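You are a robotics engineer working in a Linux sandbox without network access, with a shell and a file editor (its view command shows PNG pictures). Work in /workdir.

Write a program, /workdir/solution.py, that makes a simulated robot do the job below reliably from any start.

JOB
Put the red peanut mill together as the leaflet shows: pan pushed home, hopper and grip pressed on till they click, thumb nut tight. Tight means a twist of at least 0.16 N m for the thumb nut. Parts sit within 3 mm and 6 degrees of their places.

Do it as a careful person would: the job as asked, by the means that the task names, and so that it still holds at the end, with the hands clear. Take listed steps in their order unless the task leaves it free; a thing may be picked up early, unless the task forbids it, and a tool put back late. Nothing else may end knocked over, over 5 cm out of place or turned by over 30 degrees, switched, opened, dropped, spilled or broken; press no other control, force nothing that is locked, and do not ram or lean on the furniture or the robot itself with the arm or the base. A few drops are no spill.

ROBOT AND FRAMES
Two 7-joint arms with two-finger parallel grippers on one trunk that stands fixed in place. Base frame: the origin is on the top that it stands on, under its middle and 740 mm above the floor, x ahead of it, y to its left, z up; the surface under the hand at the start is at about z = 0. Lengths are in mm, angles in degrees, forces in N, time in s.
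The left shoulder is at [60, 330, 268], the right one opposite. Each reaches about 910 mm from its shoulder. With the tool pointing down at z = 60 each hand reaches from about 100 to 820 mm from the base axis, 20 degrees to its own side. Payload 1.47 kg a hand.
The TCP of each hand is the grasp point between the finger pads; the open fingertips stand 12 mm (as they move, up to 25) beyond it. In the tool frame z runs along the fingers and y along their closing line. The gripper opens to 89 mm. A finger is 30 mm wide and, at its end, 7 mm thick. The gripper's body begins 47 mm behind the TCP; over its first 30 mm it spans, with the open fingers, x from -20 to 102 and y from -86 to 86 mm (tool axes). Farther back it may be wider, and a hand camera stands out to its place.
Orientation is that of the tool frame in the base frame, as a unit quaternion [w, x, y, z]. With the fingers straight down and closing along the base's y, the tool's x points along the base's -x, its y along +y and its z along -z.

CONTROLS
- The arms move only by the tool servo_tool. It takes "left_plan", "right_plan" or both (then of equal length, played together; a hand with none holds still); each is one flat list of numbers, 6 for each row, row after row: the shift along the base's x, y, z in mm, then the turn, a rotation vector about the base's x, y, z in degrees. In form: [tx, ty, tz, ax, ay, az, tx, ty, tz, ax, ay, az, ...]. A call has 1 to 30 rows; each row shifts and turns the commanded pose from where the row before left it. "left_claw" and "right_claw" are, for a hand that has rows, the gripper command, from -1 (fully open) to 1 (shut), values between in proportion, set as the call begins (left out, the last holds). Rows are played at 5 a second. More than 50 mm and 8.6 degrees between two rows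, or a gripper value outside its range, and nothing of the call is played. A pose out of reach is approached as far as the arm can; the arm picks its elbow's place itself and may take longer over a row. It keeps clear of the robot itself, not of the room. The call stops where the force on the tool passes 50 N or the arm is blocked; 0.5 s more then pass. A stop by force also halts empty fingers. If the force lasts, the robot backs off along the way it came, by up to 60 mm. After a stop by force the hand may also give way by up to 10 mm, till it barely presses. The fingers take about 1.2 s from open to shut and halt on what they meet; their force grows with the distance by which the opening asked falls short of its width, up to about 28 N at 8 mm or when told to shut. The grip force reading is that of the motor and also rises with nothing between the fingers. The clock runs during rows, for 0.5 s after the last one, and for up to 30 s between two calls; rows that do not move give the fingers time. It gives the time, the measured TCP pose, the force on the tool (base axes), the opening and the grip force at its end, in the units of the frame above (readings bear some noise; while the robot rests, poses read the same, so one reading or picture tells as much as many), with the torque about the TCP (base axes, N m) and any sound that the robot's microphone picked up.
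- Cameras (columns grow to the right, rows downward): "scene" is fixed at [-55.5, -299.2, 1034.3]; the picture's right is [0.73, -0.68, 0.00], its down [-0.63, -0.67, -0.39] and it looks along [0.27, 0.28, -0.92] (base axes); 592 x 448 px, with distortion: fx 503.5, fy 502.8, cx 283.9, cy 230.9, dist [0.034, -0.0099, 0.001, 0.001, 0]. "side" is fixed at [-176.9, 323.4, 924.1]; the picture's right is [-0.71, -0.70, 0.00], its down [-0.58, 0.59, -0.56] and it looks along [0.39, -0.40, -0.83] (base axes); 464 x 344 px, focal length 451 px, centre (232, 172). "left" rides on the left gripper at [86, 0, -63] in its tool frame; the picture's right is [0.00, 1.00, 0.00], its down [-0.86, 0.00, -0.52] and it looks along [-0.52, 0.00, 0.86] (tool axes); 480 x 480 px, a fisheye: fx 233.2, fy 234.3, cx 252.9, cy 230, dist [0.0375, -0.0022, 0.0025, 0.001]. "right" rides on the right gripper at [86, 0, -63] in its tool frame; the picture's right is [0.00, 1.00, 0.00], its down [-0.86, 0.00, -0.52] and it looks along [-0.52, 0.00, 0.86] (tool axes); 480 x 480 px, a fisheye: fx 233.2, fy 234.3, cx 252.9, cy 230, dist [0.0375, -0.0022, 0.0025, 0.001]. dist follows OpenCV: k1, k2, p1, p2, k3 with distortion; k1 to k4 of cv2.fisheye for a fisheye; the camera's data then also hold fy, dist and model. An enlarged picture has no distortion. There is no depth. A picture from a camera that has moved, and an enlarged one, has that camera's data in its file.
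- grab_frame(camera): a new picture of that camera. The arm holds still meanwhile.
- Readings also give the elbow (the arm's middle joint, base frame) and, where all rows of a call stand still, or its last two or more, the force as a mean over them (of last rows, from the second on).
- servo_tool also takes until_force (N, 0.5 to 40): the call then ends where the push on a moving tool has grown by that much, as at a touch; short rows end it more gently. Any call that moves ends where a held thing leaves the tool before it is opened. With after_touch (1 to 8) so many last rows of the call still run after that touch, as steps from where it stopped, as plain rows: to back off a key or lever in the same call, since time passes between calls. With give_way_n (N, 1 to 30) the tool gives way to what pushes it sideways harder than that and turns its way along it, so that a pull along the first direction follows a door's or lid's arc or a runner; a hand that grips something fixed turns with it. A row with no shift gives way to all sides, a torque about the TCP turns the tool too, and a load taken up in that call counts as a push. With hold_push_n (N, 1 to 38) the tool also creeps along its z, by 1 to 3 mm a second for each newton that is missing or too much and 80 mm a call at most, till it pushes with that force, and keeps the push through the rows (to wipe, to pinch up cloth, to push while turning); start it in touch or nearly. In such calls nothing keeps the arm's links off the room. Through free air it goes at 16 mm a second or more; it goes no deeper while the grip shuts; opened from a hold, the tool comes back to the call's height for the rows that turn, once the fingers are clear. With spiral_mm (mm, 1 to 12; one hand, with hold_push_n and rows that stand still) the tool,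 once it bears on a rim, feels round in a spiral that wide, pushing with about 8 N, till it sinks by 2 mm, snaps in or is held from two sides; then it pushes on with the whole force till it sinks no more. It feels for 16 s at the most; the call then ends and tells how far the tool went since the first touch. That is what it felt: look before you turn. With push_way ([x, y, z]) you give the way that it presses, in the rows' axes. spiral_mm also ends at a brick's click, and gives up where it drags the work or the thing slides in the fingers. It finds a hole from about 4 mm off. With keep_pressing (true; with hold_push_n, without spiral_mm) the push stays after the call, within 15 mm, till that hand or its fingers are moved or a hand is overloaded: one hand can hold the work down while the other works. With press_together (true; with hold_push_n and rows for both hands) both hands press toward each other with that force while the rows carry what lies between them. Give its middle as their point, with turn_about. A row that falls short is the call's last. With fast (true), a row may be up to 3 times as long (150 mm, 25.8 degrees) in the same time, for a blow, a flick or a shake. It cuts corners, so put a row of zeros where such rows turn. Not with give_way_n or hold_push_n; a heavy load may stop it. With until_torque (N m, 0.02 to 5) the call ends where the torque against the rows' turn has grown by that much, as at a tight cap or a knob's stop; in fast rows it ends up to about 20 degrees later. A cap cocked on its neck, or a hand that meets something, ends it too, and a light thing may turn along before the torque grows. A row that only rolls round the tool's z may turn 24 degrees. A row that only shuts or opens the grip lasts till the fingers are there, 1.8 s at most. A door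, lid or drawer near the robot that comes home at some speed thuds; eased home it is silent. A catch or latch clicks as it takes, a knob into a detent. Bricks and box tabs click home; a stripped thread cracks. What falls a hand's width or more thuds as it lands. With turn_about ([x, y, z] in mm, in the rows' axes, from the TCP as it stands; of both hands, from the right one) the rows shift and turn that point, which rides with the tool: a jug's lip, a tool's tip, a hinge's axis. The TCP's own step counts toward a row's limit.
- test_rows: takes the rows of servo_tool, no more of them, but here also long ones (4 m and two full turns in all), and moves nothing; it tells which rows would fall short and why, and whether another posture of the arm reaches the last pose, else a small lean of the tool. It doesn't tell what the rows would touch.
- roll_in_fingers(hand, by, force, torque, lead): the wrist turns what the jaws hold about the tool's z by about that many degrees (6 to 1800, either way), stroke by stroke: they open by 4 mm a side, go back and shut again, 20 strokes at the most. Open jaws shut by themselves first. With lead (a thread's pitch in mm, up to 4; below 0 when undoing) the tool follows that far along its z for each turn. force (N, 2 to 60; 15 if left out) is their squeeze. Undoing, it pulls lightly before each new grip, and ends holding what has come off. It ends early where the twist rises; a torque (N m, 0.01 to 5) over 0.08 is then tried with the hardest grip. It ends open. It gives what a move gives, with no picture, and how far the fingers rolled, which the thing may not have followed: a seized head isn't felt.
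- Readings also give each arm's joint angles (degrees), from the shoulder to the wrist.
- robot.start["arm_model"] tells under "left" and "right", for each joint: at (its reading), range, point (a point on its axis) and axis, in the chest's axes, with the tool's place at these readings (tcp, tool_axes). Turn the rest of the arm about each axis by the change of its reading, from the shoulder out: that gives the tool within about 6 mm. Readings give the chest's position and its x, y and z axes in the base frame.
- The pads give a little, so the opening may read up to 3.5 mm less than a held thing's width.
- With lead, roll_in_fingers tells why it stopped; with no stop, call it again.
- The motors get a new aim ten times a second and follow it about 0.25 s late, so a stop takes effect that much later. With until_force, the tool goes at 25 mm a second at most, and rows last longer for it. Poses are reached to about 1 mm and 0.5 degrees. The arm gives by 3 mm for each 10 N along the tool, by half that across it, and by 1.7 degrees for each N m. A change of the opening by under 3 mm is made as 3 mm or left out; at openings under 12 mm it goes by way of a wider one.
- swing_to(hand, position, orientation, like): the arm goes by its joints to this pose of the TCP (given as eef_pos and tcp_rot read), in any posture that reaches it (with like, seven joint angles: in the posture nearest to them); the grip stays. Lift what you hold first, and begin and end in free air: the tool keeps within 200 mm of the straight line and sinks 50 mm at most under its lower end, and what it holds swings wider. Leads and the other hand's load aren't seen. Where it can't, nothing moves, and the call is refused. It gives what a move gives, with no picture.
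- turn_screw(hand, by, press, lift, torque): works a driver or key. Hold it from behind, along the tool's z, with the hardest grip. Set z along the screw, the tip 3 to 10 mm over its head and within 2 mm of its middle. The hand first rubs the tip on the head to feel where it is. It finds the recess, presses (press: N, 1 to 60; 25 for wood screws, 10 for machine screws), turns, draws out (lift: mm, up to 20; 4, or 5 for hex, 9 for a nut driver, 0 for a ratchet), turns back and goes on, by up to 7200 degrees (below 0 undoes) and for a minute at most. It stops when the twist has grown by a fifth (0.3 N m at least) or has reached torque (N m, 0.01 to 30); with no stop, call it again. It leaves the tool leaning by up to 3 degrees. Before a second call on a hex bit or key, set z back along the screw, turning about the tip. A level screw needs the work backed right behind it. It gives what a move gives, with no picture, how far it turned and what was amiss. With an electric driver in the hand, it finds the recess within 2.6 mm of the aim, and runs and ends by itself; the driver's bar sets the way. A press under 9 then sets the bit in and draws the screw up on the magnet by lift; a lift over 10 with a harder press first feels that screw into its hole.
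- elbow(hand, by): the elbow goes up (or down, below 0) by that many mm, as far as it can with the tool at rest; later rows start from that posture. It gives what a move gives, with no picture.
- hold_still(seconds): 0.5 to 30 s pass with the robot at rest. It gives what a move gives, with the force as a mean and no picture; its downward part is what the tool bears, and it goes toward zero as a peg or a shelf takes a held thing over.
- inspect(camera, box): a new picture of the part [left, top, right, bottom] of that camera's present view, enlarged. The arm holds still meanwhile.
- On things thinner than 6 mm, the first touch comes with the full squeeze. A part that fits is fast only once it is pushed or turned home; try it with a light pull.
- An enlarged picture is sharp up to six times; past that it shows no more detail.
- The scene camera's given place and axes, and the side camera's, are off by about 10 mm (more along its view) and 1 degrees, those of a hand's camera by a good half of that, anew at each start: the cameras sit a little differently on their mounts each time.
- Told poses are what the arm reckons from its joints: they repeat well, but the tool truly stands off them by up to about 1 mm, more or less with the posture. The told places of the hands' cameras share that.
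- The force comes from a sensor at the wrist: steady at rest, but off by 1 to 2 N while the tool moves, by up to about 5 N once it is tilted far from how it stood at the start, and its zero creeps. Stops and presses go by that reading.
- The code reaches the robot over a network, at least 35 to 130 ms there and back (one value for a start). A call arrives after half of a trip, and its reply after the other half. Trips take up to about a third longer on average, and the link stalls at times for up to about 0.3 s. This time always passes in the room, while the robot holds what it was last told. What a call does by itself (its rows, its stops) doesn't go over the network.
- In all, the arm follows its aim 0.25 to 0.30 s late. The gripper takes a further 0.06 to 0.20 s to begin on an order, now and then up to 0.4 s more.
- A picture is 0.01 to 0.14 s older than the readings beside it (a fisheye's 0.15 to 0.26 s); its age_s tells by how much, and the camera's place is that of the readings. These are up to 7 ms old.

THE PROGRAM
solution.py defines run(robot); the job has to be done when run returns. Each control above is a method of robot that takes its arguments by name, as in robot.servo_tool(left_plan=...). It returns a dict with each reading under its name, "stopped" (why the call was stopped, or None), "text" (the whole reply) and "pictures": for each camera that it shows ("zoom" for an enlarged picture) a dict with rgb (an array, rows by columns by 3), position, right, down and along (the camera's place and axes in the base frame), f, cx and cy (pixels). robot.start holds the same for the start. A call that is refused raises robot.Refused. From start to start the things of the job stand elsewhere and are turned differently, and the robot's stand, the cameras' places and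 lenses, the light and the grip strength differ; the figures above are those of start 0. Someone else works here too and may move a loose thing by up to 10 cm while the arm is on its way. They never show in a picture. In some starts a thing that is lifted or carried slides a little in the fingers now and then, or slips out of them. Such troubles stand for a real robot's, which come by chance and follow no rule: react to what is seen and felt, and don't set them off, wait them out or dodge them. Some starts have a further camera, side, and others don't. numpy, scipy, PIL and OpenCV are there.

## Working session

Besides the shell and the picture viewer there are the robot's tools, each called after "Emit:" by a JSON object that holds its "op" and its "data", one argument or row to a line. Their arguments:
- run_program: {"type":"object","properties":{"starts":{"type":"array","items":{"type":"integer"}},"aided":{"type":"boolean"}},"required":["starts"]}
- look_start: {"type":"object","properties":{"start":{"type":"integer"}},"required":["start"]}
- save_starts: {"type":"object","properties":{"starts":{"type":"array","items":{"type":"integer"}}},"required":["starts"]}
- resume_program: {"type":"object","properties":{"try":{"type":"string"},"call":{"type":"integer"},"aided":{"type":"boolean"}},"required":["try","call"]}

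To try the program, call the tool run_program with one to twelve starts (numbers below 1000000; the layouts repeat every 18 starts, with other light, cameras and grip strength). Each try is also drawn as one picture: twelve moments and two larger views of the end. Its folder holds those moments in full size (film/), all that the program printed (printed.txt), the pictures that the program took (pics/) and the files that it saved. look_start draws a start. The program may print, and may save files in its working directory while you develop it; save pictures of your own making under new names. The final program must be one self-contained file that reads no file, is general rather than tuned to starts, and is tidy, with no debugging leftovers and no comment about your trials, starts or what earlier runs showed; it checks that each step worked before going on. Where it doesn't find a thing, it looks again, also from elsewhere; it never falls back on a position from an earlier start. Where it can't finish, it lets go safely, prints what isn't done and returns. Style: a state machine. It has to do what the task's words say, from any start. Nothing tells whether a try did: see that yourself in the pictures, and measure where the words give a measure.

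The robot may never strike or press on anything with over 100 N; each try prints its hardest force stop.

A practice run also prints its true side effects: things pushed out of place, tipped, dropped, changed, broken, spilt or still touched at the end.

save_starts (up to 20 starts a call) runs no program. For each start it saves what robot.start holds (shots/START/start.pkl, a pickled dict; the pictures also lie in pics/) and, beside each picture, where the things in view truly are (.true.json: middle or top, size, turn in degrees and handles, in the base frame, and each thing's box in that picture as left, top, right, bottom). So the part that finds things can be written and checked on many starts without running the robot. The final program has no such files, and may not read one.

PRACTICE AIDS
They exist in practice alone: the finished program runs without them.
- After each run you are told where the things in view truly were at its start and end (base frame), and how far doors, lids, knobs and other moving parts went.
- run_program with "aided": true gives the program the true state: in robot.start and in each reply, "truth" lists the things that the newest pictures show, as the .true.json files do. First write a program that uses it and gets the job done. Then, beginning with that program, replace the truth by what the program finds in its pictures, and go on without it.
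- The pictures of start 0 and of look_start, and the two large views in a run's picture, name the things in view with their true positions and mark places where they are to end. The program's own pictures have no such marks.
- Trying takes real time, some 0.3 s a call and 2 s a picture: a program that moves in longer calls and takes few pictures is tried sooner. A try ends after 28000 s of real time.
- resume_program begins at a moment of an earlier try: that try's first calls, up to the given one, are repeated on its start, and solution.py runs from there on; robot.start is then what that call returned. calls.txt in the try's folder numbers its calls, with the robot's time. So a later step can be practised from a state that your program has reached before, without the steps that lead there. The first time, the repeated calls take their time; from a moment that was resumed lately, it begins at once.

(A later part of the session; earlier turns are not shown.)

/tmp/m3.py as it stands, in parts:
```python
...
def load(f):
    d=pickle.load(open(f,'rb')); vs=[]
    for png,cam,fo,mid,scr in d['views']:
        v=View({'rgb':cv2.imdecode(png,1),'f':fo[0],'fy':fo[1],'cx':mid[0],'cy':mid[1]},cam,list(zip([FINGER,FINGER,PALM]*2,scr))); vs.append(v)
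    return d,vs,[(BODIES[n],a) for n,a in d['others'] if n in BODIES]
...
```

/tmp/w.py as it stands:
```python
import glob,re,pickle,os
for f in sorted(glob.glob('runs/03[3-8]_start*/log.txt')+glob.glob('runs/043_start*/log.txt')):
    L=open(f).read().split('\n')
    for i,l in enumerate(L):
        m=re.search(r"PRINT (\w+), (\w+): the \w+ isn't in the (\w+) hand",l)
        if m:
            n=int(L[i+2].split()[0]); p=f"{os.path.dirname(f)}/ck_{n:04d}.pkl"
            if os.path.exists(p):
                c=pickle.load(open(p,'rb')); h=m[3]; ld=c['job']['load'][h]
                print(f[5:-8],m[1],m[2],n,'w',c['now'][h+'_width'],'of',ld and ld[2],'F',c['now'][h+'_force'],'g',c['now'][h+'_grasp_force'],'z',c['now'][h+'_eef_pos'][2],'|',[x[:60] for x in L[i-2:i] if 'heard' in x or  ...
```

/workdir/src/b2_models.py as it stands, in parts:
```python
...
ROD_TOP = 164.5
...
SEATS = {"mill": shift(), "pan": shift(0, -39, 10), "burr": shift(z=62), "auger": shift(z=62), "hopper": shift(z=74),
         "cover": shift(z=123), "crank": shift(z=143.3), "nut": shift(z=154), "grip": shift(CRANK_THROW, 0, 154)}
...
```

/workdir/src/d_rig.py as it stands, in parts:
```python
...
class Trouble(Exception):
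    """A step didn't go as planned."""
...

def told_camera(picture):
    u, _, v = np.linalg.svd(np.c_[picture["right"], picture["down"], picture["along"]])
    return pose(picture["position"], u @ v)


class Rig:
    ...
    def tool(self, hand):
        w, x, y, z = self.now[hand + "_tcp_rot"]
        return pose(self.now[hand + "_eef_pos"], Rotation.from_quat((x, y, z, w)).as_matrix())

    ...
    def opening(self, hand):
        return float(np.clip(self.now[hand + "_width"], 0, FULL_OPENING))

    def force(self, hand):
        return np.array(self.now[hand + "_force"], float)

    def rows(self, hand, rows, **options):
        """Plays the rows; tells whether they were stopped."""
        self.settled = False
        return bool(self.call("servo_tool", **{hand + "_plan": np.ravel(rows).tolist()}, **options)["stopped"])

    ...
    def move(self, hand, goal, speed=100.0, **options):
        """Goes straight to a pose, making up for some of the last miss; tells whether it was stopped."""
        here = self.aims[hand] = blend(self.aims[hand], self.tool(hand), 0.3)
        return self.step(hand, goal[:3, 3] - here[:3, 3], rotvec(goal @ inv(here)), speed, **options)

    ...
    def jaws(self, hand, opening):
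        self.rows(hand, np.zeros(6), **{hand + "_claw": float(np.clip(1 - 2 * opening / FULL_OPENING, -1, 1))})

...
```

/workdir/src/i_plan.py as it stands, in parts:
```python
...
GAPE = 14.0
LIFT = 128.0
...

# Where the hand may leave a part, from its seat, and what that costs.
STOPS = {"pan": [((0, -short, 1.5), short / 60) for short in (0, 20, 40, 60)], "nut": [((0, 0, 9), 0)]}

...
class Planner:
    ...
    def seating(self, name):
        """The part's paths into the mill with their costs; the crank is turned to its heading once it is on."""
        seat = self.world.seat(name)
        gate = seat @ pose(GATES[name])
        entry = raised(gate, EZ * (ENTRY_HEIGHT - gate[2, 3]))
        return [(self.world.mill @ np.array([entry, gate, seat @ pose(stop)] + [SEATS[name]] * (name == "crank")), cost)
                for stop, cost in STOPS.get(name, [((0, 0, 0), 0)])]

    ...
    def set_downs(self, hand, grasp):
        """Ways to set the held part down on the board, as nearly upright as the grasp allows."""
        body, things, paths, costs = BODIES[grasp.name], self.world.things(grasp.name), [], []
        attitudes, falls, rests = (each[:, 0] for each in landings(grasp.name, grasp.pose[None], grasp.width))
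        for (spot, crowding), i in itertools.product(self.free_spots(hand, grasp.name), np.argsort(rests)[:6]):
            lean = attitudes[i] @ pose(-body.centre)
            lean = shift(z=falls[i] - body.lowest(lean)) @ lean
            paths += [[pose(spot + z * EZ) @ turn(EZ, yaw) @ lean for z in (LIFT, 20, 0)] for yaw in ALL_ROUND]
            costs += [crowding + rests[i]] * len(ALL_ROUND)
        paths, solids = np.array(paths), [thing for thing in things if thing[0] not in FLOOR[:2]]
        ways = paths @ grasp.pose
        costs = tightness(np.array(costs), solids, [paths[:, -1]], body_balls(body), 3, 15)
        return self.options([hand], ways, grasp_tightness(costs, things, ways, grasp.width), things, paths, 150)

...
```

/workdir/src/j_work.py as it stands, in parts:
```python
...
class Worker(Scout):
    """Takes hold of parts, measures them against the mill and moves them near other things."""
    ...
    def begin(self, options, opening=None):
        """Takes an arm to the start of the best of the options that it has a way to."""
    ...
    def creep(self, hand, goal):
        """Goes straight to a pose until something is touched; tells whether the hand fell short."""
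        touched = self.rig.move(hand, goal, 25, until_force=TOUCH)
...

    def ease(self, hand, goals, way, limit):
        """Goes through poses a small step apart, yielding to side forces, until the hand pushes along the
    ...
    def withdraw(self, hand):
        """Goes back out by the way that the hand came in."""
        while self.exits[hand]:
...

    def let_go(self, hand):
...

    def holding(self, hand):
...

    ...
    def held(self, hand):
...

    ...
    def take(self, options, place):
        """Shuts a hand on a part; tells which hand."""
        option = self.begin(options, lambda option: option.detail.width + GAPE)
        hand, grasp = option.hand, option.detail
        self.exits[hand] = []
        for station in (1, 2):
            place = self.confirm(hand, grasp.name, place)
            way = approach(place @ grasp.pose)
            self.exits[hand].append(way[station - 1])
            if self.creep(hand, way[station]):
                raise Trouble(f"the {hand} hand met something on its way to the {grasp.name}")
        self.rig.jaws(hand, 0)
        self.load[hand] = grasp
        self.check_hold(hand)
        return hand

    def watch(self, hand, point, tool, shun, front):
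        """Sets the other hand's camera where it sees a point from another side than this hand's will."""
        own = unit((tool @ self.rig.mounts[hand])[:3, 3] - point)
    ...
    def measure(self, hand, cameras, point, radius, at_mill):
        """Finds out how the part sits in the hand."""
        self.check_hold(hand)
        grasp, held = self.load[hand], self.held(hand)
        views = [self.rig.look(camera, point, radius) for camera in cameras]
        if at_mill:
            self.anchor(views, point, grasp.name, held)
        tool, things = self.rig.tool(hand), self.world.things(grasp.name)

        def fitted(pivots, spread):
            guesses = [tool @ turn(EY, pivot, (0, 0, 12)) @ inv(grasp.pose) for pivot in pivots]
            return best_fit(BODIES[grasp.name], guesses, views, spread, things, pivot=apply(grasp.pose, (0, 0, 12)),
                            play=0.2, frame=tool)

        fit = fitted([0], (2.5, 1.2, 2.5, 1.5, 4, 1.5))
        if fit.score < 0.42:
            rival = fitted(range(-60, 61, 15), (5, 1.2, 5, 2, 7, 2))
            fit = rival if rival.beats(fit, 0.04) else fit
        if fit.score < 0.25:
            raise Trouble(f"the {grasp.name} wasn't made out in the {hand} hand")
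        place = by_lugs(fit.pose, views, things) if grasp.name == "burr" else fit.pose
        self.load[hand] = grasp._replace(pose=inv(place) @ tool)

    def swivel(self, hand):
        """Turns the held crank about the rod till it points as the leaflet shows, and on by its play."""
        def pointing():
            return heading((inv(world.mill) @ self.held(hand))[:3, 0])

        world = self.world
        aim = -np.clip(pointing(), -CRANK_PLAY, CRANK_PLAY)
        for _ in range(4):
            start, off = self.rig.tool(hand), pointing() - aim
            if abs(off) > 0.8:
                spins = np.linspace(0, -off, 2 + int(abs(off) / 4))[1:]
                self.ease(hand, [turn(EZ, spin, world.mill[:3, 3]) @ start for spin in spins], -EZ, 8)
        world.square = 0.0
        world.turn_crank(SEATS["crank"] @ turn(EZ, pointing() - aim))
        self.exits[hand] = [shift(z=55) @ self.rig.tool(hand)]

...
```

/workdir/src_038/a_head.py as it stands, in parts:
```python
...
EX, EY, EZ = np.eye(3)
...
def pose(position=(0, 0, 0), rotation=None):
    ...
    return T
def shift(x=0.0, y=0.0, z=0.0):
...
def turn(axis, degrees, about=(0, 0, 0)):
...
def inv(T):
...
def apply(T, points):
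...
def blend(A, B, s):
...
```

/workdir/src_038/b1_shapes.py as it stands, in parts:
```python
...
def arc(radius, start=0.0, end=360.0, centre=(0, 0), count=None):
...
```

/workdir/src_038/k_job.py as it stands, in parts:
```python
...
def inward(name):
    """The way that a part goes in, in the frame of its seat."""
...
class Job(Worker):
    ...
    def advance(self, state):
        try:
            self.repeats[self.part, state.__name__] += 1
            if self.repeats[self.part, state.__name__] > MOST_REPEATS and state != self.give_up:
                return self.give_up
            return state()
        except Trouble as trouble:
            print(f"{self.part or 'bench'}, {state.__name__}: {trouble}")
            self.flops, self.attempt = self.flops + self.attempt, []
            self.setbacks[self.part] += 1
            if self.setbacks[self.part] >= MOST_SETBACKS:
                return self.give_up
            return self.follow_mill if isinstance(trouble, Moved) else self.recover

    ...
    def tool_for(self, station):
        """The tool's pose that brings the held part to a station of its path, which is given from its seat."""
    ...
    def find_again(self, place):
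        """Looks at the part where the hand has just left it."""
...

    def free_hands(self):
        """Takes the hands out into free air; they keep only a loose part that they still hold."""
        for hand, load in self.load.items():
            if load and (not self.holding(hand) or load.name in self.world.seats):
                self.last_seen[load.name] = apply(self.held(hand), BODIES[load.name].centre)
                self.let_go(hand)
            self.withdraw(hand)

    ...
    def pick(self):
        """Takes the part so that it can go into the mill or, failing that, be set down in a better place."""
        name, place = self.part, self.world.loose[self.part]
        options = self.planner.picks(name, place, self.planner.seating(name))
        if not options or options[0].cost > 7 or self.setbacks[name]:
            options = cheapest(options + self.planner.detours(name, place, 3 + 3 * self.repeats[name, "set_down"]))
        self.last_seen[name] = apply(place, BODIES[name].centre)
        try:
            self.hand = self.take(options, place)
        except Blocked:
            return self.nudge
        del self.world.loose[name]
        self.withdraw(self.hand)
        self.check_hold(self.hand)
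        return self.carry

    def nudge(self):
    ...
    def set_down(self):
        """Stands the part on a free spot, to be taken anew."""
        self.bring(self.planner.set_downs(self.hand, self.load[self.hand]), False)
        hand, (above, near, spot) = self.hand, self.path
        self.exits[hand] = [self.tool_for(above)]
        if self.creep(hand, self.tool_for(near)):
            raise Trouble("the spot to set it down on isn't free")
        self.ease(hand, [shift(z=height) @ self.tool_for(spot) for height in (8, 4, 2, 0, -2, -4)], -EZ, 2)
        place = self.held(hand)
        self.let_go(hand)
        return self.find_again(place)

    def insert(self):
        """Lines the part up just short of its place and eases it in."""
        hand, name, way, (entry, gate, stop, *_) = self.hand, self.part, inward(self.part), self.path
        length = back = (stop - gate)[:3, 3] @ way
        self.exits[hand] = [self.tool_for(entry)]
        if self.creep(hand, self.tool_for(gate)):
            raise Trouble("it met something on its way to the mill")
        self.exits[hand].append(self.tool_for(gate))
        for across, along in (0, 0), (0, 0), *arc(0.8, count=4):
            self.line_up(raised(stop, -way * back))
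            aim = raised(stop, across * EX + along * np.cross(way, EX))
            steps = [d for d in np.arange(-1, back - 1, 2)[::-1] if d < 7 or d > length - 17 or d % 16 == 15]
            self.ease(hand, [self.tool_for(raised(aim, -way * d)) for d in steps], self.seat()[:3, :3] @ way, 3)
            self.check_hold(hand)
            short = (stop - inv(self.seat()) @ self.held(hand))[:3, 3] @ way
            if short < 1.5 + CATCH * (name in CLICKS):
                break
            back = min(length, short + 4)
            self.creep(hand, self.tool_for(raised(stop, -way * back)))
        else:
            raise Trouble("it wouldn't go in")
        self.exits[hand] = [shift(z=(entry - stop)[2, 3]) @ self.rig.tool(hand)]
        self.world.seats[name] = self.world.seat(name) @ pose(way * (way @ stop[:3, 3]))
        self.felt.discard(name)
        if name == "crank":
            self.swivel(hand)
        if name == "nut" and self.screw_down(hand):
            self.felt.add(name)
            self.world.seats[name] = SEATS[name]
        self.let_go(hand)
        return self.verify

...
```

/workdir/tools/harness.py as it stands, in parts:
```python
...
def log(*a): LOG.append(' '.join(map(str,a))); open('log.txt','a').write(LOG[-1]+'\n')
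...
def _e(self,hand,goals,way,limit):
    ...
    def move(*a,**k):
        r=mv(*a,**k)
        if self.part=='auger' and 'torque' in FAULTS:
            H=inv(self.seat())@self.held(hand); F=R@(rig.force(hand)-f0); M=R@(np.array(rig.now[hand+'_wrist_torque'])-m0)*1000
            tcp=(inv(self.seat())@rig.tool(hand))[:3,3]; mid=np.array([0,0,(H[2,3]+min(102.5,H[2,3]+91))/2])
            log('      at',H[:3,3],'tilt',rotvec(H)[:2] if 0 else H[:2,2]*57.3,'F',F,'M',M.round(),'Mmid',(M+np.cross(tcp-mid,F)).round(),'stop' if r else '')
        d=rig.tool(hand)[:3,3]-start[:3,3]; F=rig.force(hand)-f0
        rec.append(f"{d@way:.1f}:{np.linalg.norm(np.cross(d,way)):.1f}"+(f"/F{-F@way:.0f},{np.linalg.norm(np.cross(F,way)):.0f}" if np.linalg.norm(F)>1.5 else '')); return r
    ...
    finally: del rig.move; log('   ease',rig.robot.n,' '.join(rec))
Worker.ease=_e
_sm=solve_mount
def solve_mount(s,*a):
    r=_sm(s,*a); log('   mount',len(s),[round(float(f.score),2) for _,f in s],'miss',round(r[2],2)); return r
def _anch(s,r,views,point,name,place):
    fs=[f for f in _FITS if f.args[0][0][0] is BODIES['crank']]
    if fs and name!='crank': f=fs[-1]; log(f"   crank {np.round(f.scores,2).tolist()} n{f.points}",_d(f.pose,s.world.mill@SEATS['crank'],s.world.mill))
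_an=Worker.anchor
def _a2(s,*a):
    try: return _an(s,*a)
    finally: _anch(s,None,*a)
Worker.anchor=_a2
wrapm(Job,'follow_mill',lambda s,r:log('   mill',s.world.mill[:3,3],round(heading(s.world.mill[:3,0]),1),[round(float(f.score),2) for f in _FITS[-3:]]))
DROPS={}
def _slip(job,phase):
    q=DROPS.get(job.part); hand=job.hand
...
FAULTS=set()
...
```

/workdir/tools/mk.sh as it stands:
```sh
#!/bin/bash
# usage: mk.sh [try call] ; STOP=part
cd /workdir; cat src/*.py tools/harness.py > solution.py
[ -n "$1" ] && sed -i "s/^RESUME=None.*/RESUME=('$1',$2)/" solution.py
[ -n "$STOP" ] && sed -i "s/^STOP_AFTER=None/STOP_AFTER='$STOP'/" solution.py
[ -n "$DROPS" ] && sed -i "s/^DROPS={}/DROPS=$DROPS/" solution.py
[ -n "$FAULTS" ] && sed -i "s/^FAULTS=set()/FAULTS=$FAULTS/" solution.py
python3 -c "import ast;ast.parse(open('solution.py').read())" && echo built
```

```bash
cd /workdir; sed -i "s/m=re.search(r\"PRINT (\\\\w+), (\\\\w+): the \\\\w+ isn't in the (\\\\w+) hand\",l)/m=re.search(r\"PRINT (\\\\w+), (\\\\w+): the (\\\\w+) arm's swing\",l)/" /tmp/w.py; grep -n re.search /tmp/w.py; python3 /tmp/w.py | cut -c1-140; sed -n 1,95p src/c_arm.py | head -5; grep -n "holding\|check_hold" src/*.py
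```

```text
5:        m=re.search(r"PRINT (\w+), (\w+): the (\w+) arm's swing",l)
036_start64 crank carry 469 w 0.0 of 29 F [1.0, -0.1, 0.9] g 22.4 z 192.2 | ["   > 469 swing_to ['heard: thud', 'stopped (left hand): the "]
037_start70 pan carry 119 w 0.0 of 14 F [0.7, -0.2, 0.7] g 22.4 z 219.7 | ["   > 119 swing_to ['heard: thud', 'stopped (right hand): the"] |
037_start70 cover carry 419 w 31.5 of 59 F [1.3, -1.4, 0.3] g 1.6 z 263.7 | ["   > 419 swing_to ['heard: thud', 'stopped (right hand): the"]
038_start77 burr carry 248 w 19.5 of 51 F [-1.9, 0.2, 0.0] g 1.6 z 361.2 | ["   > 248 swing_to ['stopped (right hand): the held thing lef"] 
038_start77 auger carry 356 w 0.0 of 18.8 F [5.7, 1.5, -2.2] g 22.8 z 232.6 | ["   > 356 swing_to ['heard: thud', 'stopped (left hand): the 
038_start82 burr carry 208 w 16.8 of 51 F [-1.3, 0.1, 0.5] g 1.6 z 205.1 | ["   > 208 swing_to ['heard: thud', 'stopped (right hand): the"] 
043_start88 grip carry 670 w 0.0 of 29 F [0.4, 1.5, -0.2] g 22.0 z 264.3 | ["   > 670 swing_to ['heard: thud', 'stopped (right hand): the"] 
043_start89 grip carry 513 w 0.0 of 29 F [0.2, -0.8, 0.0] g 20.8 z 243.5 | ["   > 513 swing_to ['heard: thud', 'stopped (left hand): the "] 
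043_start92 nut set_down 440 w 0.0 of 26.8 F [0.0, -0.7, -0.9] g 18.1 z 167.3 | ["   > 440 swing_to ['heard: thud', 'stopped (right hand): t

# ---------------------------------------------------------------- arm kinematics

class Arm:
    """Forward and inverse kinematics of one arm, for many postures at once."""
src/j_work.py:73:    def holding(self, hand):
src/j_work.py:76:    def check_hold(self, hand):
src/j_work.py:77:        if not self.holding(hand):
src/j_work.py:109:        self.check_hold(hand)
src/j_work.py:147:        self.check_hold(hand)
src/k_job.py:82:        self.check_hold(hand)
src/k_job.py:147:            if load and (not self.holding(hand) or load.name in self.world.seats):
src/k_job.py:228:        self.check_hold(self.hand)
src/k_job.py:282:            self.check_hold(hand)
src/k_job.py:354:        self.check_hold(hand)
```

```bash
cd /workdir; cp -r src src_043; python3 - <<'E'
def sub(p,a,b,n=1):
    s=open(p).read(); assert s.count(a)==n,(p,a,s.count(a)); open(p,'w').write(s.replace(a,b))
R='src/d_rig.py'; W='src/j_work.py'; J='src/k_job.py'; P='src/i_plan.py'
sub(R,'''def told_camera(picture):''','''class Slipped(Trouble):
    """A part is still in the hand, but not as it was taken."""


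def told_camera(picture):''')
sub(R,'''    def rows(self, hand, rows, **options):''','''    def wrench(self, hand):
        """The force, and the torque in N mm."""
        return np.array([self.force(hand), 1000 * np.array(self.now[hand + "_wrist_torque"])])

    def grips(self, hand):
        return self.opening(hand) > 3 and self.now[hand + "_grasp_force"] > 8

    def rows(self, hand, rows, **options):''')
sub(W,'''    def holding(self, hand):
        return self.load[hand] is not None and -3.6 < self.rig.opening(hand) - self.load[hand].width < 3

    def check_hold(self, hand):
        if not self.holding(hand):
            raise Trouble(f"the {self.load[hand].name} isn't in the {hand} hand")
''','''    def spans(self, hand, grasp):
        """Whether the jaws stand as far apart as they should in a grasp."""
        return -3.6 < self.rig.opening(hand) - grasp.width < 3

    def check_hold(self, hand):
        grasp = self.load[hand]
        if not self.rig.grips(hand):
            raise Trouble(f"the {grasp.name} isn't in the {hand} hand")
        if not self.spans(hand, grasp):
            raise Slipped(f"the {grasp.name} has slipped in the {hand} hand")
''')
sub(W,'''        self.rig.jaws(hand, 0)
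        self.load[hand] = grasp
        self.check_hold(hand)
        return hand
''','''        self.rig.jaws(hand, 0)
        if not self.spans(hand, grasp):
            self.rig.jaws(hand, grasp.width + GAPE)
            raise Trouble(f"the {hand} hand didn't get a good hold of the {grasp.name}")
        self.load[hand] = grasp
        return hand
''')
sub(W,'''            raise Trouble(f"the {grasp.name} wasn't made out in the {hand} hand")''','''            raise Slipped(f"the {grasp.name} wasn't made out in the {hand} hand")''')
sub(W,'''    def swivel(self, hand):''','''    def slide_down(self, hand, zero):
        """Takes the held auger down the rod by feel; zero is the wrench in free air.

        Where it binds it is tipped the way that the rod twists it; where it sticks it is tried a little aside.
        """
        rig, top, seat = self.rig, apply(self.world.mill, ROD_TOP * EZ), self.world.mill @ SEATS["auger"]
        goal, aside, tries = rig.tool(hand), (0, 0), itertools.cycle(arc(0.8, count=4))
        for _ in range(70):
            stopped = rig.move(hand, shift(*aside) @ goal, 25, until_force=10)
            self.check_hold(hand)
            (force, torque), bottom = rig.wrench(hand) - zero, self.held(hand)[:3, 3]
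            short, stuck = bottom[2] - seat[2, 3], stopped or force[2] > 4
            if short < 0.7 + 4 * stuck:
                return
            if force[2] > 1.5:
                pivot = (bottom + top) / 2
                moment = (torque + np.cross(rig.tool(hand)[:3, 3] - pivot, force)) * (1, 1, 0)
                goal = turn(moment, min(1.2, np.linalg.norm(moment) / 200), pivot) @ goal
            if stuck and short < 20:
                aside = next(tries)
            yielding = 0.1 * force[:2] * (np.hypot(*force[:2]) > 1.5)
            goal = shift(*yielding, rig.tool(hand)[2, 3] - goal[2, 3] + (2 if stuck else -min(4, short + 1))) @ goal
        raise Trouble("it wouldn't go down the rod")

    def swivel(self, hand):''')
sub(P,'''STOPS = {"pan": [((0, -short, 1.5), short / 60) for short in (0, 20, 40, 60)], "nut": [((0, 0, 9), 0)]}''',
'''STOPS = {"pan": [((0, -short, 1.5), short / 60) for short in (0, 20, 40, 60)], "auger": [((0, 0, 94), 0)],
         "nut": [((0, 0, 9), 0)]}''')
sub(P,'''# Where the hand may leave a part, from its seat, and what that costs.''','''# How far a part is brought by sight, from its seat, and what it costs to stop there.''')
sub(P,'''        """The part's paths into the mill with their costs; the crank is turned to its heading once it is on."""''',
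'''        """The part's paths into the mill with their costs; from their stops the auger slides on and the crank turns."""''')
sub(P,'''        return [(self.world.mill @ np.array([entry, gate, seat @ pose(stop)] + [SEATS[name]] * (name == "crank")), cost)
''','''        onward = [SEATS[name]] * (name in ("auger", "crank"))
        return [(self.world.mill @ np.array([entry, gate, seat @ pose(stop), *onward]), cost)
''')
sub(P,'''for z in (LIFT, 20, 0)]''','''for z in (LIFT, 50, 0)]''')
sub(J,'''            return self.follow_mill if isinstance(trouble, Moved) else self.recover''',
'''            return {Moved: self.follow_mill, Slipped: self.put_down}.get(type(trouble), self.recover)''')
sub(J,'''            if load and (not self.holding(hand) or load.name in self.world.seats):''','''            if load and (not self.rig.grips(hand) or load.name in self.world.seats):''')
sub(J,'''    def free_hands(self):''','''    def lower(self, way):
        """Takes the held part down a way till it touches, lets it go and looks at it there."""
        hand, (above, near, spot) = self.hand, way
        self.exits[hand] = [above]
        if self.creep(hand, near):
            raise Trouble("the spot to set it down on isn't free")
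        self.exits[hand].append(near)
        heights = (42, 35, 29, 24, 20, 16, 12, 8, 5, 2, 0, -2, -4)
        self.ease(hand, [blend(spot, near, height / 50) for height in heights], -EZ, 2)
        place = self.held(hand)
        self.let_go(hand)
        return self.find_again(place)

    def free_hands(self):''')
sub(J,'''            self.hand = self.take(options, place)
        except Blocked:
            return self.nudge
        del self.world.loose[name]
        self.withdraw(self.hand)
        self.check_hold(self.hand)
        return self.carry
''','''            self.hand = hand = self.take(options, place)
        except Blocked:
            return self.nudge
        del self.world.loose[name]
        way = [*self.exits[hand], self.rig.tool(hand)]
        self.withdraw(hand)
        try:
            self.check_hold(hand)
        except Slipped:
            return self.lower(way)
        return self.carry
''')
sub(J,'''        hand, (above, near, spot) = self.hand, self.path
        self.exits[hand] = [self.tool_for(above)]
        if self.creep(hand, self.tool_for(near)):
            raise Trouble("the spot to set it down on isn't free")
        self.ease(hand, [shift(z=height) @ self.tool_for(spot) for height in (8, 4, 2, 0, -2, -4)], -EZ, 2)
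        place = self.held(hand)
        self.let_go(hand)
        return self.find_again(place)
''','''        return self.lower(self.tool_for(self.path))

    def put_down(self):
        """Lowers a part that has slipped in the fingers onto a free spot, by feel alone."""
        hand = self.hand
        self.free_hands()
        if not self.load[hand]:
            return self.recover
        self.creep(hand, shift(z=35) @ self.rig.tool(hand))
        return self.lower(self.begin(self.planner.set_downs(hand, self.load[hand])).way)
''')
sub(J,'''        hand, name, way, (entry, gate, stop, *_) = self.hand, self.part, inward(self.part), self.path
''','''        hand, name, way = self.hand, self.part, inward(self.part)
        (entry, gate, stop), end = self.path[:3], self.path[-1]
''')
sub(J,'''        self.exits[hand].append(self.tool_for(gate))
''','''        self.exits[hand].append(self.tool_for(gate))
        zero = self.rig.wrench(hand)
''')
sub(J,'''        self.exits[hand] = [shift(z=(entry - stop)[2, 3]) @ self.rig.tool(hand)]
        self.world.seats[name] = self.world.seat(name) @ pose(way * (way @ stop[:3, 3]))
''','''        if name == "auger":
            self.slide_down(hand, zero)
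        self.exits[hand] = [shift(z=(entry - end)[2, 3]) @ self.rig.tool(hand)]
        self.world.seats[name] = self.world.seat(name) @ pose(way * (way @ end[:3, 3]))
''')
E
grep -n "take_in_place" -B2 -A6 src/k_job.py | sed -n 1,20p; awk 'length>120{print FILENAME": "FNR}' src/*.py
```

```text
128-        return True
129-
130:    def take_in_place(self):
131-        """Takes hold of the part where it sits in the mill."""
132-        place = self.world.mill @ self.world.seats[self.part]
133-        path = np.array([place, place, self.seat() if self.part == "crank" else place])
134-        hand = self.take(self.planner.picks(self.part, place, [(path, 0)]), place)
135-        self.cameras = [hand]
136-        return hand
--
373-        If it comes off it is put on anew, the hopper with its other end down: only one of its ends clicks.
374-        """
375:        self.hand = hand = self.take_in_place()
376-        held_fast = self.ease(hand, [shift(z=height) @ self.rig.tool(hand) for height in (1.5, 3, 4.5, 6)], EZ, 4)
377-        self.check_hold(hand)
378-        if held_fast:
379-            self.felt.add(self.part)
380-            self.let_go(hand)
381-            return self.verify
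--
```

```bash
cd /workdir; python3 - <<'E'
def sub(p,a,b,n=1):
    s=open(p).read(); assert s.count(a)==n,(p,a,s.count(a)); open(p,'w').write(s.replace(a,b))
sub('src/i_plan.py','''"""The part's paths into the mill with their costs; from their stops the auger slides on and the crank turns."""''','''"""The part's paths into the mill with their costs; past the stop the auger slides on, the crank turns."""''')
H='tools/harness.py'; s=open(H).read()
a=s.index("        if self.part=='auger' and 'torque' in FAULTS"); b=s.index("        d=rig.tool(hand)[:3,3]-start")
s=s[:a]+s[b:]
s=s.replace("Worker.ease=_e\n","""Worker.ease=_e
_sd=Worker.slide_down
def _s(self,hand,zero):
    rig=self.rig; mv=rig.move; rec=[]; R=self.world.mill[:3,:3].T
    if 'tilt' in FAULTS:
        a=np.random.default_rng().uniform(0,6.28); ax=np.array([np.cos(a),np.sin(a),0]); log('  ## TILT',R@ax*2.5)
        for _ in range(1): mv(hand,turn(ax,2.5,self.held(hand)[:3,3]+4*EZ)@rig.tool(hand))
    def move(*a,**k):
        r=mv(*a,**k); H=inv(self.seat())@self.held(hand); F=R@(rig.wrench(hand)-zero)[0]; t=np.array([-H[1,2],H[0,2]])*57.3
        rec.append(f"{H[2,3]:.0f}"+(f"/F{F[2]:.0f},{np.hypot(*F[:2]):.0f}({t[0]:.1f},{t[1]:.1f})" if np.linalg.norm(F)>1.5 or r else '')+'!'*r); return r
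    rig.move=move
    try: return _sd(self,hand,zero)
    finally: del rig.move; log('   slide',rig.robot.n,' '.join(rec))
Worker.slide_down=_s
""")
open(H,'w').write(s)
E
grep -n "auger pick\|auger carry" runs/038_start78/log.txt runs/043_start91/log.txt | head; STOP=auger FAULTS="{'tilt'}" tools/mk.sh 043_start86 224
```

```text
runs/038_start78/log.txt:47:201 auger pick (sim 314, real 472)
runs/038_start78/log.txt:60:238 auger pick (sim 373, real 561)
runs/038_start78/log.txt:65:248 auger carry (sim 403, real 617)
runs/043_start91/log.txt:44:207 auger pick (sim 347, real 351)
runs/043_start91/log.txt:49:219 auger carry (sim 372, real 373)
runs/043_start91/log.txt:75:286 auger carry (sim 437, real 467)
runs/043_start91/log.txt:106:352 auger carry (sim 492, real 551)
runs/043_start91/log.txt:112:362 auger carry (sim 506, real 568)
built
```

Emit:
{"op": "resume_program", "data": {
  "try": "043_start86",
  "call": 224
}}

```text
start 86: the program ran to its end; ended at 431 s after 55 calls; force stops 0; side effects: none; picture: runs/046_start86/film.png
truly, at the start (base frame, mm): peanut mill middle [386.0, -53.0, 90.0], turned 103.0 degrees; catch pan middle [365.0, 92.0, 26.0], turned 1.0 degrees; ring burr middle [314.0, -188.0, 20.0], turned 76.0 degrees; auger middle [174.0, -190.0, 46.0], turned -139.0 degrees; hopper cover middle [485.0, 206.0, 17.0], turned 117.0 degrees; crank middle [351.0, -281.0, 21.0], turned -32.0 degrees; hopper middle [441.0, 115.0, 36.0], turned -83.0 degrees; thumb nut middle [297.0, 80.0, 16.0], turned 34.0 degrees; crank grip middle [53.0, -205.0, 14.0], turned -83.0 degrees; mill board middle [352.0, -61.0, 12.0], turned -90.0 degrees; mill leaflet middle [610.0, -101.0, 133.0], turned -89.0 degrees
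truly, at the end (base frame, mm): peanut mill middle [386.0, -54.0, 90.0], turned 103.0 degrees; catch pan middle [383.0, -54.0, 36.0], turned 103.0 degrees; ring burr middle [367.0, -58.0, 82.0], turned 103.0 degrees; auger middle [366.0, -58.0, 116.0], turned 156.0 degrees; hopper cover middle [485.0, 206.0, 17.0], turned 117.0 degrees; crank middle [351.0, -281.0, 21.0], turned -32.0 degrees; hopper middle [441.0, 114.0, 36.0], turned -83.0 degrees; thumb nut middle [297.0, 80.0, 16.0], turned 34.0 degrees; crank grip middle [53.0, -205.0, 14.0], turned -83.0 degrees; mill board middle [352.0, -61.0, 12.0], turned -90.0 degrees; mill leaflet middle [610.0, -101.0, 133.0], turned -89.0 degrees
```

```bash
cd /workdir; cat runs/046_start86/log.txt | cut -c1-700
```

```text
224 auger carry (sim 0, real 247)
   begin left cost 0.2 to [  0.   0. 156.] tilt 0 q [59, 3, -8, 105, 0, 71, 4]
   measure 231 auger [0.48, 0.53] w0.45 n230 [ 0.9 -0.3  0.9] [-0.9  1.6 -0. ] [0.49/927 [-0.3  0.4 -0.6]] [0.54/789 [-0.  -0.1 -0.4]]
231 auger insert (sim 388, real 257)
   measure 235 auger [0.54, 0.53] w0.46 n209 [ 0.7  0.2 -0. ] [ 0.8 -1.2 -0. ] [0.49/895 [-0.2 -0.  -0.9]] [0.54/395 [-0.5 -0.3 -0.2]]
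   measure 239 auger [0.54, 0.46] w0.43 n210 [0.  0.1 0.1] [-0.  0.  0.] [0.48/871 [-0.4 -0.2 -1.1]] [0.54/395 [-0.4 -0.4 -0.3]]
   ease 247 -12.0:0.8 -10.0:0.4 -8.1:0.3 -6.3:0.0 -4.2:0.1 -1.9:0.1 -0.2:0.1
  ## TILT [ 1.  -2.3  0. ]
   slide 274 93 89 85 81/F1,2(0.8,-2.3) 80/F5,4(0.9,-2.0) 81 76 72/F3,2(0.4,-1.1) 67 62 58 55/F2,4(0.0,-0.8) 50 46 42 38 34 29 26 21 17 14 10 6 2 0
276 auger verify (sim 430, real 311)
   verify 279 auger [0.5, 0.5] w0.41 n193 [ 0.7  0.8 -0.2] [ 0.1 -0.4  0. ] [0.47/776 [ 0.1 -0.3 -0.2]] [0.58/654 [-0.1 -0.5 -0.3]]
truth {}
end 279 sim 430.9 real 314 {} mill [366.8 -58.    8. ] 103.1
```

```bash
cd /workdir; tools/mk.sh
```

```text
built
```

Emit:
{"op": "run_program", "data": {
  "starts": [78,85,86,91,88,93,94,95,96]
}}

```text
start 78: the program ran to its end; ended at 983 s after 565 calls; force stops 0; side effects: none; picture: runs/047_start78/film.png
truly, at the start (base frame, mm): peanut mill middle [296.0, -110.0, 90.0], turned -83.0 degrees; catch pan middle [383.0, 115.0, 26.0], turned -84.0 degrees; ring burr middle [150.0, -204.0, 16.0], turned -44.0 degrees; auger middle [436.0, -381.0, 54.0], turned -121.0 degrees; hopper cover middle [375.0, 282.0, 9.0], turned 7.0 degrees; crank middle [339.0, -268.0, 28.0], turned -56.0 degrees; hopper middle [213.0, 20.0, 36.0], turned 173.0 degrees; thumb nut middle [171.0, 102.0, 16.0], turned -33.0 degrees; crank grip middle [200.0, -308.0, 22.0], turned -113.0 degrees; mill leaflet middle [613.0, -51.0, 133.0], turned -91.0 degrees; mill board middle [311.0, -95.0, 12.0], turned -89.0 degrees
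truly, at the end (base frame, mm): peanut mill middle [297.0, -110.0, 90.0], turned -83.0 degrees; catch pan middle [299.0, -110.0, 36.0], turned -83.0 degrees; ring burr middle [317.0, -107.0, 82.0], turned -83.0 degrees; auger middle [317.0, -108.0, 116.0], turned -84.0 degrees; hopper cover middle [317.0, -107.0, 140.0], turned 9.0 degrees; crank middle [320.0, -144.0, 163.0], turned -85.0 degrees; hopper middle [317.0, -107.0, 110.0], turned 151.0 degrees; thumb nut middle [317.0, -107.0, 169.0], turned -100.0 degrees; crank grip middle [324.0, -183.0, 177.0], turned 11.0 degrees; mill board middle [311.0, -95.0, 12.0], turned -89.0 degrees; mill leaflet middle [613.0, -51.0, 133.0], turned -91.0 degrees
pan, pick: the pan isn't where it was
The mill is assembled.

start 85: the program ran to its end; ended at 936 s after 553 calls; force stops 0; side effects: none; picture: runs/047_start85/film.png
truly, at the start (base frame, mm): peanut mill middle [279.0, 30.0, 90.0], turned -94.0 degrees; catch pan middle [264.0, 158.0, 26.0], turned 117.0 degrees; ring burr middle [448.0, -114.0, 20.0], turned 178.0 degrees; auger middle [377.0, -130.0, 54.0], turned -97.0 degrees; hopper cover middle [424.0, 173.0, 17.0], turned 172.0 degrees; crank middle [268.0, -248.0, 21.0], turned -25.0 degrees; hopper middle [362.0, 328.0, 36.0], turned -70.0 degrees; thumb nut middle [262.0, 338.0, 16.0], turned -4.0 degrees; crank grip middle [441.0, -248.0, 22.0], turned 25.0 degrees; mill leaflet middle [608.0, -2.0, 133.0], turned -91.0 degrees; mill board middle [329.0, 27.0, 12.0], turned -94.0 degrees
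truly, at the end (base frame, mm): peanut mill middle [280.0, 31.0, 90.0], turned -94.0 degrees; catch pan middle [282.0, 31.0, 36.0], turned -94.0 degrees; ring burr middle [300.0, 29.0, 82.0], turned 87.0 degrees; auger middle [299.0, 29.0, 116.0], turned -94.0 degrees; hopper cover middle [299.0, 30.0, 140.0], turned 138.0 degrees; crank middle [297.0, -7.0, 163.0], turned -94.0 degrees; hopper middle [300.0, 29.0, 110.0], turned -119.0 degrees; thumb nut middle [300.0, 29.0, 169.0], turned -140.0 degrees; crank grip middle [294.0, -47.0, 177.0], turned 50.0 degrees; mill board middle [329.0, 27.0, 12.0], turned -94.0 degrees
The mill is assembled.

start 86: the program ran to its end; ended at 1017 s after 571 calls; force stops 0; side effects: none; picture: runs/047_start86/film.png
truly, at the start (base frame, mm): peanut mill middle [386.0, -53.0, 90.0], turned 103.0 degrees; catch pan middle [365.0, 92.0, 26.0], turned 1.0 degrees; ring burr middle [314.0, -188.0, 20.0], turned 76.0 degrees; auger middle [174.0, -190.0, 46.0], turned -139.0 degrees; hopper cover middle [485.0, 206.0, 17.0], turned 117.0 degrees; crank middle [351.0, -281.0, 21.0], turned -32.0 degrees; hopper middle [441.0, 115.0, 36.0], turned -83.0 degrees; thumb nut middle [297.0, 80.0, 16.0], turned 34.0 degrees; crank grip middle [53.0, -205.0, 14.0], turned -83.0 degrees; mill board middle [352.0, -61.0, 12.0], turned -90.0 degrees; mill leaflet middle [610.0, -101.0, 133.0], turned -89.0 degrees
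truly, at the end (base frame, mm): peanut mill middle [386.0, -54.0, 90.0], turned 103.0 degrees; catch pan middle [383.0, -55.0, 36.0], turned 103.0 degrees; ring burr middle [367.0, -58.0, 82.0], turned 103.0 degrees; auger middle [366.0, -59.0, 116.0], turned -165.0 degrees; hopper cover middle [367.0, -58.0, 140.0], turned 82.0 degrees; crank middle [357.0, -24.0, 163.0], turned 105.0 degrees; hopper middle [367.0, -58.0, 110.0], turned -103.0 degrees; thumb nut middle [367.0, -58.0, 169.0], turned -161.0 degrees; crank grip middle [347.0, 15.0, 177.0], turned 90.0 degrees; mill leaflet middle [610.0, -101.0, 133.0], turned -89.0 degrees
The mill is assembled.

start 91: the program ran to its end; ended at 1078 s after 642 calls; force stops 0; side effects: none; picture: runs/047_start91/film.png
truly, at the start (base frame, mm): peanut mill middle [279.0, 64.0, 90.0], turned -94.0 degrees; catch pan middle [256.0, 202.0, 26.0], turned 51.0 degrees; ring burr middle [226.0, -110.0, 20.0], turned 179.0 degrees; auger middle [285.0, -304.0, 15.0], turned -13.0 degrees; hopper cover middle [368.0, 298.0, 17.0], turned -7.0 degrees; crank middle [452.0, -94.0, 21.0], turned -82.0 degrees; hopper middle [283.0, 349.0, 36.0], turned -138.0 degrees; thumb nut middle [464.0, 184.0, 16.0], turned 37.0 degrees; crank grip middle [437.0, -341.0, 14.0], turned 117.0 degrees; mill leaflet middle [611.0, 8.0, 133.0], turned -91.0 degrees; mill board middle [329.0, 61.0, 12.0], turned -94.0 degrees
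truly, at the end (base frame, mm): peanut mill middle [280.0, 65.0, 90.0], turned -94.0 degrees; catch pan middle [282.0, 65.0, 36.0], turned -94.0 degrees; ring burr middle [300.0, 64.0, 82.0], turned 86.0 degrees; auger middle [300.0, 63.0, 116.0], turned -94.0 degrees; hopper cover middle [300.0, 63.0, 140.0], turned -41.0 degrees; crank middle [297.0, 27.0, 163.0], turned -94.0 degrees; hopper middle [300.0, 63.0, 110.0], turned 174.0 degrees; thumb nut middle [300.0, 63.0, 169.0], turned -129.0 degrees; crank grip middle [294.0, -13.0, 177.0], turned 112.0 degrees
auger, carry: it has shifted in the fingers
The mill is assembled.

start 88: the program ran to its end; ended at 1504 s after 906 calls; force stops 0; side effects: none; picture: runs/047_start88/film.png
truly, at the start (base frame, mm): peanut mill middle [313.0, 29.0, 90.0], turned -175.0 degrees; catch pan middle [283.0, 168.0, 26.0], turned -92.0 degrees; ring burr middle [196.0, -105.0, 20.0], turned -77.0 degrees; auger middle [126.0, -224.0, 15.0], turned 106.0 degrees; hopper cover middle [138.0, 197.0, 9.0], turned -114.0 degrees; crank middle [422.0, -160.0, 25.0], turned -145.0 degrees; hopper middle [322.0, 266.0, 36.0], turned -98.0 degrees; thumb nut middle [438.0, 327.0, 16.0], turned -141.0 degrees; crank grip middle [403.0, -316.0, 14.0], turned -129.0 degrees; mill leaflet middle [610.0, 25.0, 133.0], turned -90.0 degrees; mill board middle [335.0, 31.0, 12.0], turned -92.0 degrees
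truly, at the end (base frame, mm): peanut mill middle [314.0, 29.0, 90.0], turned -175.0 degrees; catch pan middle [314.0, 26.0, 36.0], turned -175.0 degrees; ring burr middle [315.0, 9.0, 82.0], turned 5.0 degrees; auger middle [315.0, 9.0, 116.0], turned 7.0 degrees; hopper cover middle [316.0, 9.0, 140.0], turned -65.0 degrees; crank middle [279.0, 5.0, 163.0], turned -173.0 degrees; hopper middle [315.0, 9.0, 110.0], turned -134.0 degrees; thumb nut middle [315.0, 9.0, 169.0], turned 20.0 degrees; crank grip middle [240.0, 0.0, 177.0], turned -126.0 degrees
burr, pick: the burr isn't in the right hand
auger, set_down: the left arm's swing was cut short: stopped (left hand): the held thing left the tool; the commanded pose is now the measured one
crank, pick: the crank isn't in the right hand
grip, insert: it has shifted in the fingers
grip, insert: it wouldn't go in
The mill is assembled.

start 93: the program ran to its end; ended at 1017 s after 590 calls; force stops 0; side effects: none; picture: runs/047_start93/film.png
truly, at the start (base frame, mm): peanut mill middle [351.0, 74.0, 90.0], turned 78.0 degrees; catch pan middle [160.0, 228.0, 18.0], turned 65.0 degrees; ring burr middle [311.0, -279.0, 20.0], turned 62.0 degrees; auger middle [383.0, -307.0, 54.0], turned 171.0 degrees; hopper cover middle [419.0, 215.0, 17.0], turned -170.0 degrees; crank middle [437.0, -129.0, 21.0], turned 65.0 degrees; hopper middle [307.0, 254.0, 36.0], turned 0.0 degrees; thumb nut middle [384.0, 364.0, 8.0], turned -1.0 degrees; crank grip middle [122.0, -156.0, 14.0], turned -179.0 degrees; mill leaflet middle [603.0, 41.0, 133.0], turned -88.0 degrees; mill board middle [337.0, -3.0, 12.0], turned -90.0 degrees
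truly, at the end (base frame, mm): peanut mill middle [351.0, 74.0, 90.0], turned 78.0 degrees; catch pan middle [348.0, 75.0, 36.0], turned 78.0 degrees; ring burr middle [331.0, 79.0, 82.0], turned 78.0 degrees; auger middle [332.0, 78.0, 116.0], turned 168.0 degrees; hopper cover middle [332.0, 79.0, 140.0], turned 163.0 degrees; crank middle [339.0, 114.0, 163.0], turned 78.0 degrees; hopper middle [331.0, 79.0, 110.0], turned -11.0 degrees; thumb nut middle [331.0, 79.0, 169.0], turned 111.0 degrees; crank grip middle [347.0, 153.0, 177.0], turned -82.0 degrees
crank, pick: the crank isn't in the right hand
The mill is assembled.

start 94: the program ran to its end; ended at 1009 s after 552 calls; force stops 0; side effects: none; picture: runs/047_start94/film.png
truly, at the start (base frame, mm): peanut mill middle [278.0, 34.0, 90.0], turned -94.0 degrees; catch pan middle [351.0, 189.0, 26.0], turned 64.0 degrees; ring burr middle [169.0, 193.0, 12.0], turned 135.0 degrees; auger middle [430.0, -213.0, 54.0], turned -13.0 degrees; hopper cover middle [385.0, 289.0, 17.0], turned -92.0 degrees; crank middle [233.0, -65.0, 21.0], turned 7.0 degrees; hopper middle [262.0, 307.0, 36.0], turned 17.0 degrees; thumb nut middle [451.0, 274.0, 16.0], turned -56.0 degrees; crank grip middle [221.0, -188.0, 22.0], turned 112.0 degrees; mill board middle [328.0, 31.0, 12.0], turned -94.0 degrees; mill leaflet middle [605.0, -7.0, 133.0], turned -91.0 degrees
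truly, at the end (base frame, mm): peanut mill middle [278.0, 34.0, 90.0], turned -94.0 degrees; catch pan middle [281.0, 34.0, 36.0], turned -94.0 degrees; ring burr middle [298.0, 33.0, 82.0], turned 85.0 degrees; auger middle [298.0, 33.0, 116.0], turned -4.0 degrees; hopper cover middle [298.0, 33.0, 140.0], turned -126.0 degrees; crank middle [295.0, -3.0, 163.0], turned -94.0 degrees; hopper middle [298.0, 33.0, 110.0], turned -18.0 degrees; thumb nut middle [298.0, 33.0, 169.0], turned 61.0 degrees; crank grip middle [292.0, -43.0, 177.0], turned 47.0 degrees; mill board middle [328.0, 31.0, 12.0], turned -94.0 degrees
The mill is assembled.

start 95: the program ran to its end; ended at 1020 s after 641 calls; force stops 0; side effects: none; picture: runs/047_start95/film.png
truly, at the start (base frame, mm): peanut mill middle [290.0, -34.0, 90.0], turned -90.0 degrees; catch pan middle [278.0, 94.0, 26.0], turned -5.0 degrees; ring burr middle [185.0, -161.0, 17.0], turned -105.0 degrees; auger middle [209.0, -246.0, 54.0], turned 98.0 degrees; hopper cover middle [145.0, 120.0, 9.0], turned -49.0 degrees; crank middle [370.0, -189.0, 26.0], turned 47.0 degrees; hopper middle [420.0, 89.0, 36.0], turned -115.0 degrees; thumb nut middle [477.0, -188.0, 16.0], turned 6.0 degrees; crank grip middle [270.0, -276.0, 22.0], turned 11.0 degrees; mill leaflet middle [609.0, -13.0, 133.0], turned -91.0 degrees; mill board middle [340.0, -34.0, 12.0], turned -90.0 degrees
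truly, at the end (base frame, mm): peanut mill middle [290.0, -34.0, 90.0], turned -90.0 degrees; catch pan middle [293.0, -34.0, 36.0], turned -90.0 degrees; ring burr middle [310.0, -34.0, 82.0], turned -90.0 degrees; auger middle [310.0, -34.0, 116.0], turned 90.0 degrees; hopper cover middle [310.0, -34.0, 140.0], turned -78.0 degrees; crank middle [310.0, -70.0, 163.0], turned -90.0 degrees; hopper middle [310.0, -34.0, 110.0], turned -144.0 degrees; thumb nut middle [310.0, -34.0, 169.0], turned -22.0 degrees; crank grip middle [310.0, -110.0, 177.0], turned -4.0 degrees
burr, carry: it has shifted in the fingers
crank, insert: it wouldn't go in
The mill is assembled.

start 96: the program ran to its end; ended at 1014 s after 571 calls; force stops 0; side effects: none; picture: runs/047_start96/film.png
truly, at the start (base frame, mm): peanut mill middle [296.0, -110.0, 90.0], turned -83.0 degrees; catch pan middle [383.0, 115.0, 26.0], turned -84.0 degrees; ring burr middle [150.0, -204.0, 16.0], turned -44.0 degrees; auger middle [436.0, -381.0, 54.0], turned -121.0 degrees; hopper cover middle [375.0, 282.0, 9.0], turned 7.0 degrees; crank middle [339.0, -268.0, 28.0], turned -56.0 degrees; hopper middle [213.0, 20.0, 36.0], turned 173.0 degrees; thumb nut middle [171.0, 102.0, 16.0], turned -33.0 degrees; crank grip middle [200.0, -308.0, 22.0], turned -113.0 degrees; mill board middle [311.0, -95.0, 12.0], turned -89.0 degrees; mill leaflet middle [613.0, -51.0, 133.0], turned -91.0 degrees
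truly, at the end (base frame, mm): peanut mill middle [297.0, -110.0, 90.0], turned -83.0 degrees; catch pan middle [299.0, -109.0, 36.0], turned -83.0 degrees; ring burr middle [316.0, -108.0, 82.0], turned -83.0 degrees; auger middle [316.0, -108.0, 116.0], turned -86.0 degrees; hopper cover middle [317.0, -108.0, 140.0], turned 6.0 degrees; crank middle [319.0, -144.0, 163.0], turned -86.0 degrees; hopper middle [316.0, -108.0, 110.0], turned 150.0 degrees; thumb nut middle [316.0, -108.0, 169.0], turned 92.0 degrees; crank grip middle [321.0, -184.0, 177.0], turned 12.0 degrees
crank, carry: it has shifted in the fingers
The mill is assembled.
```

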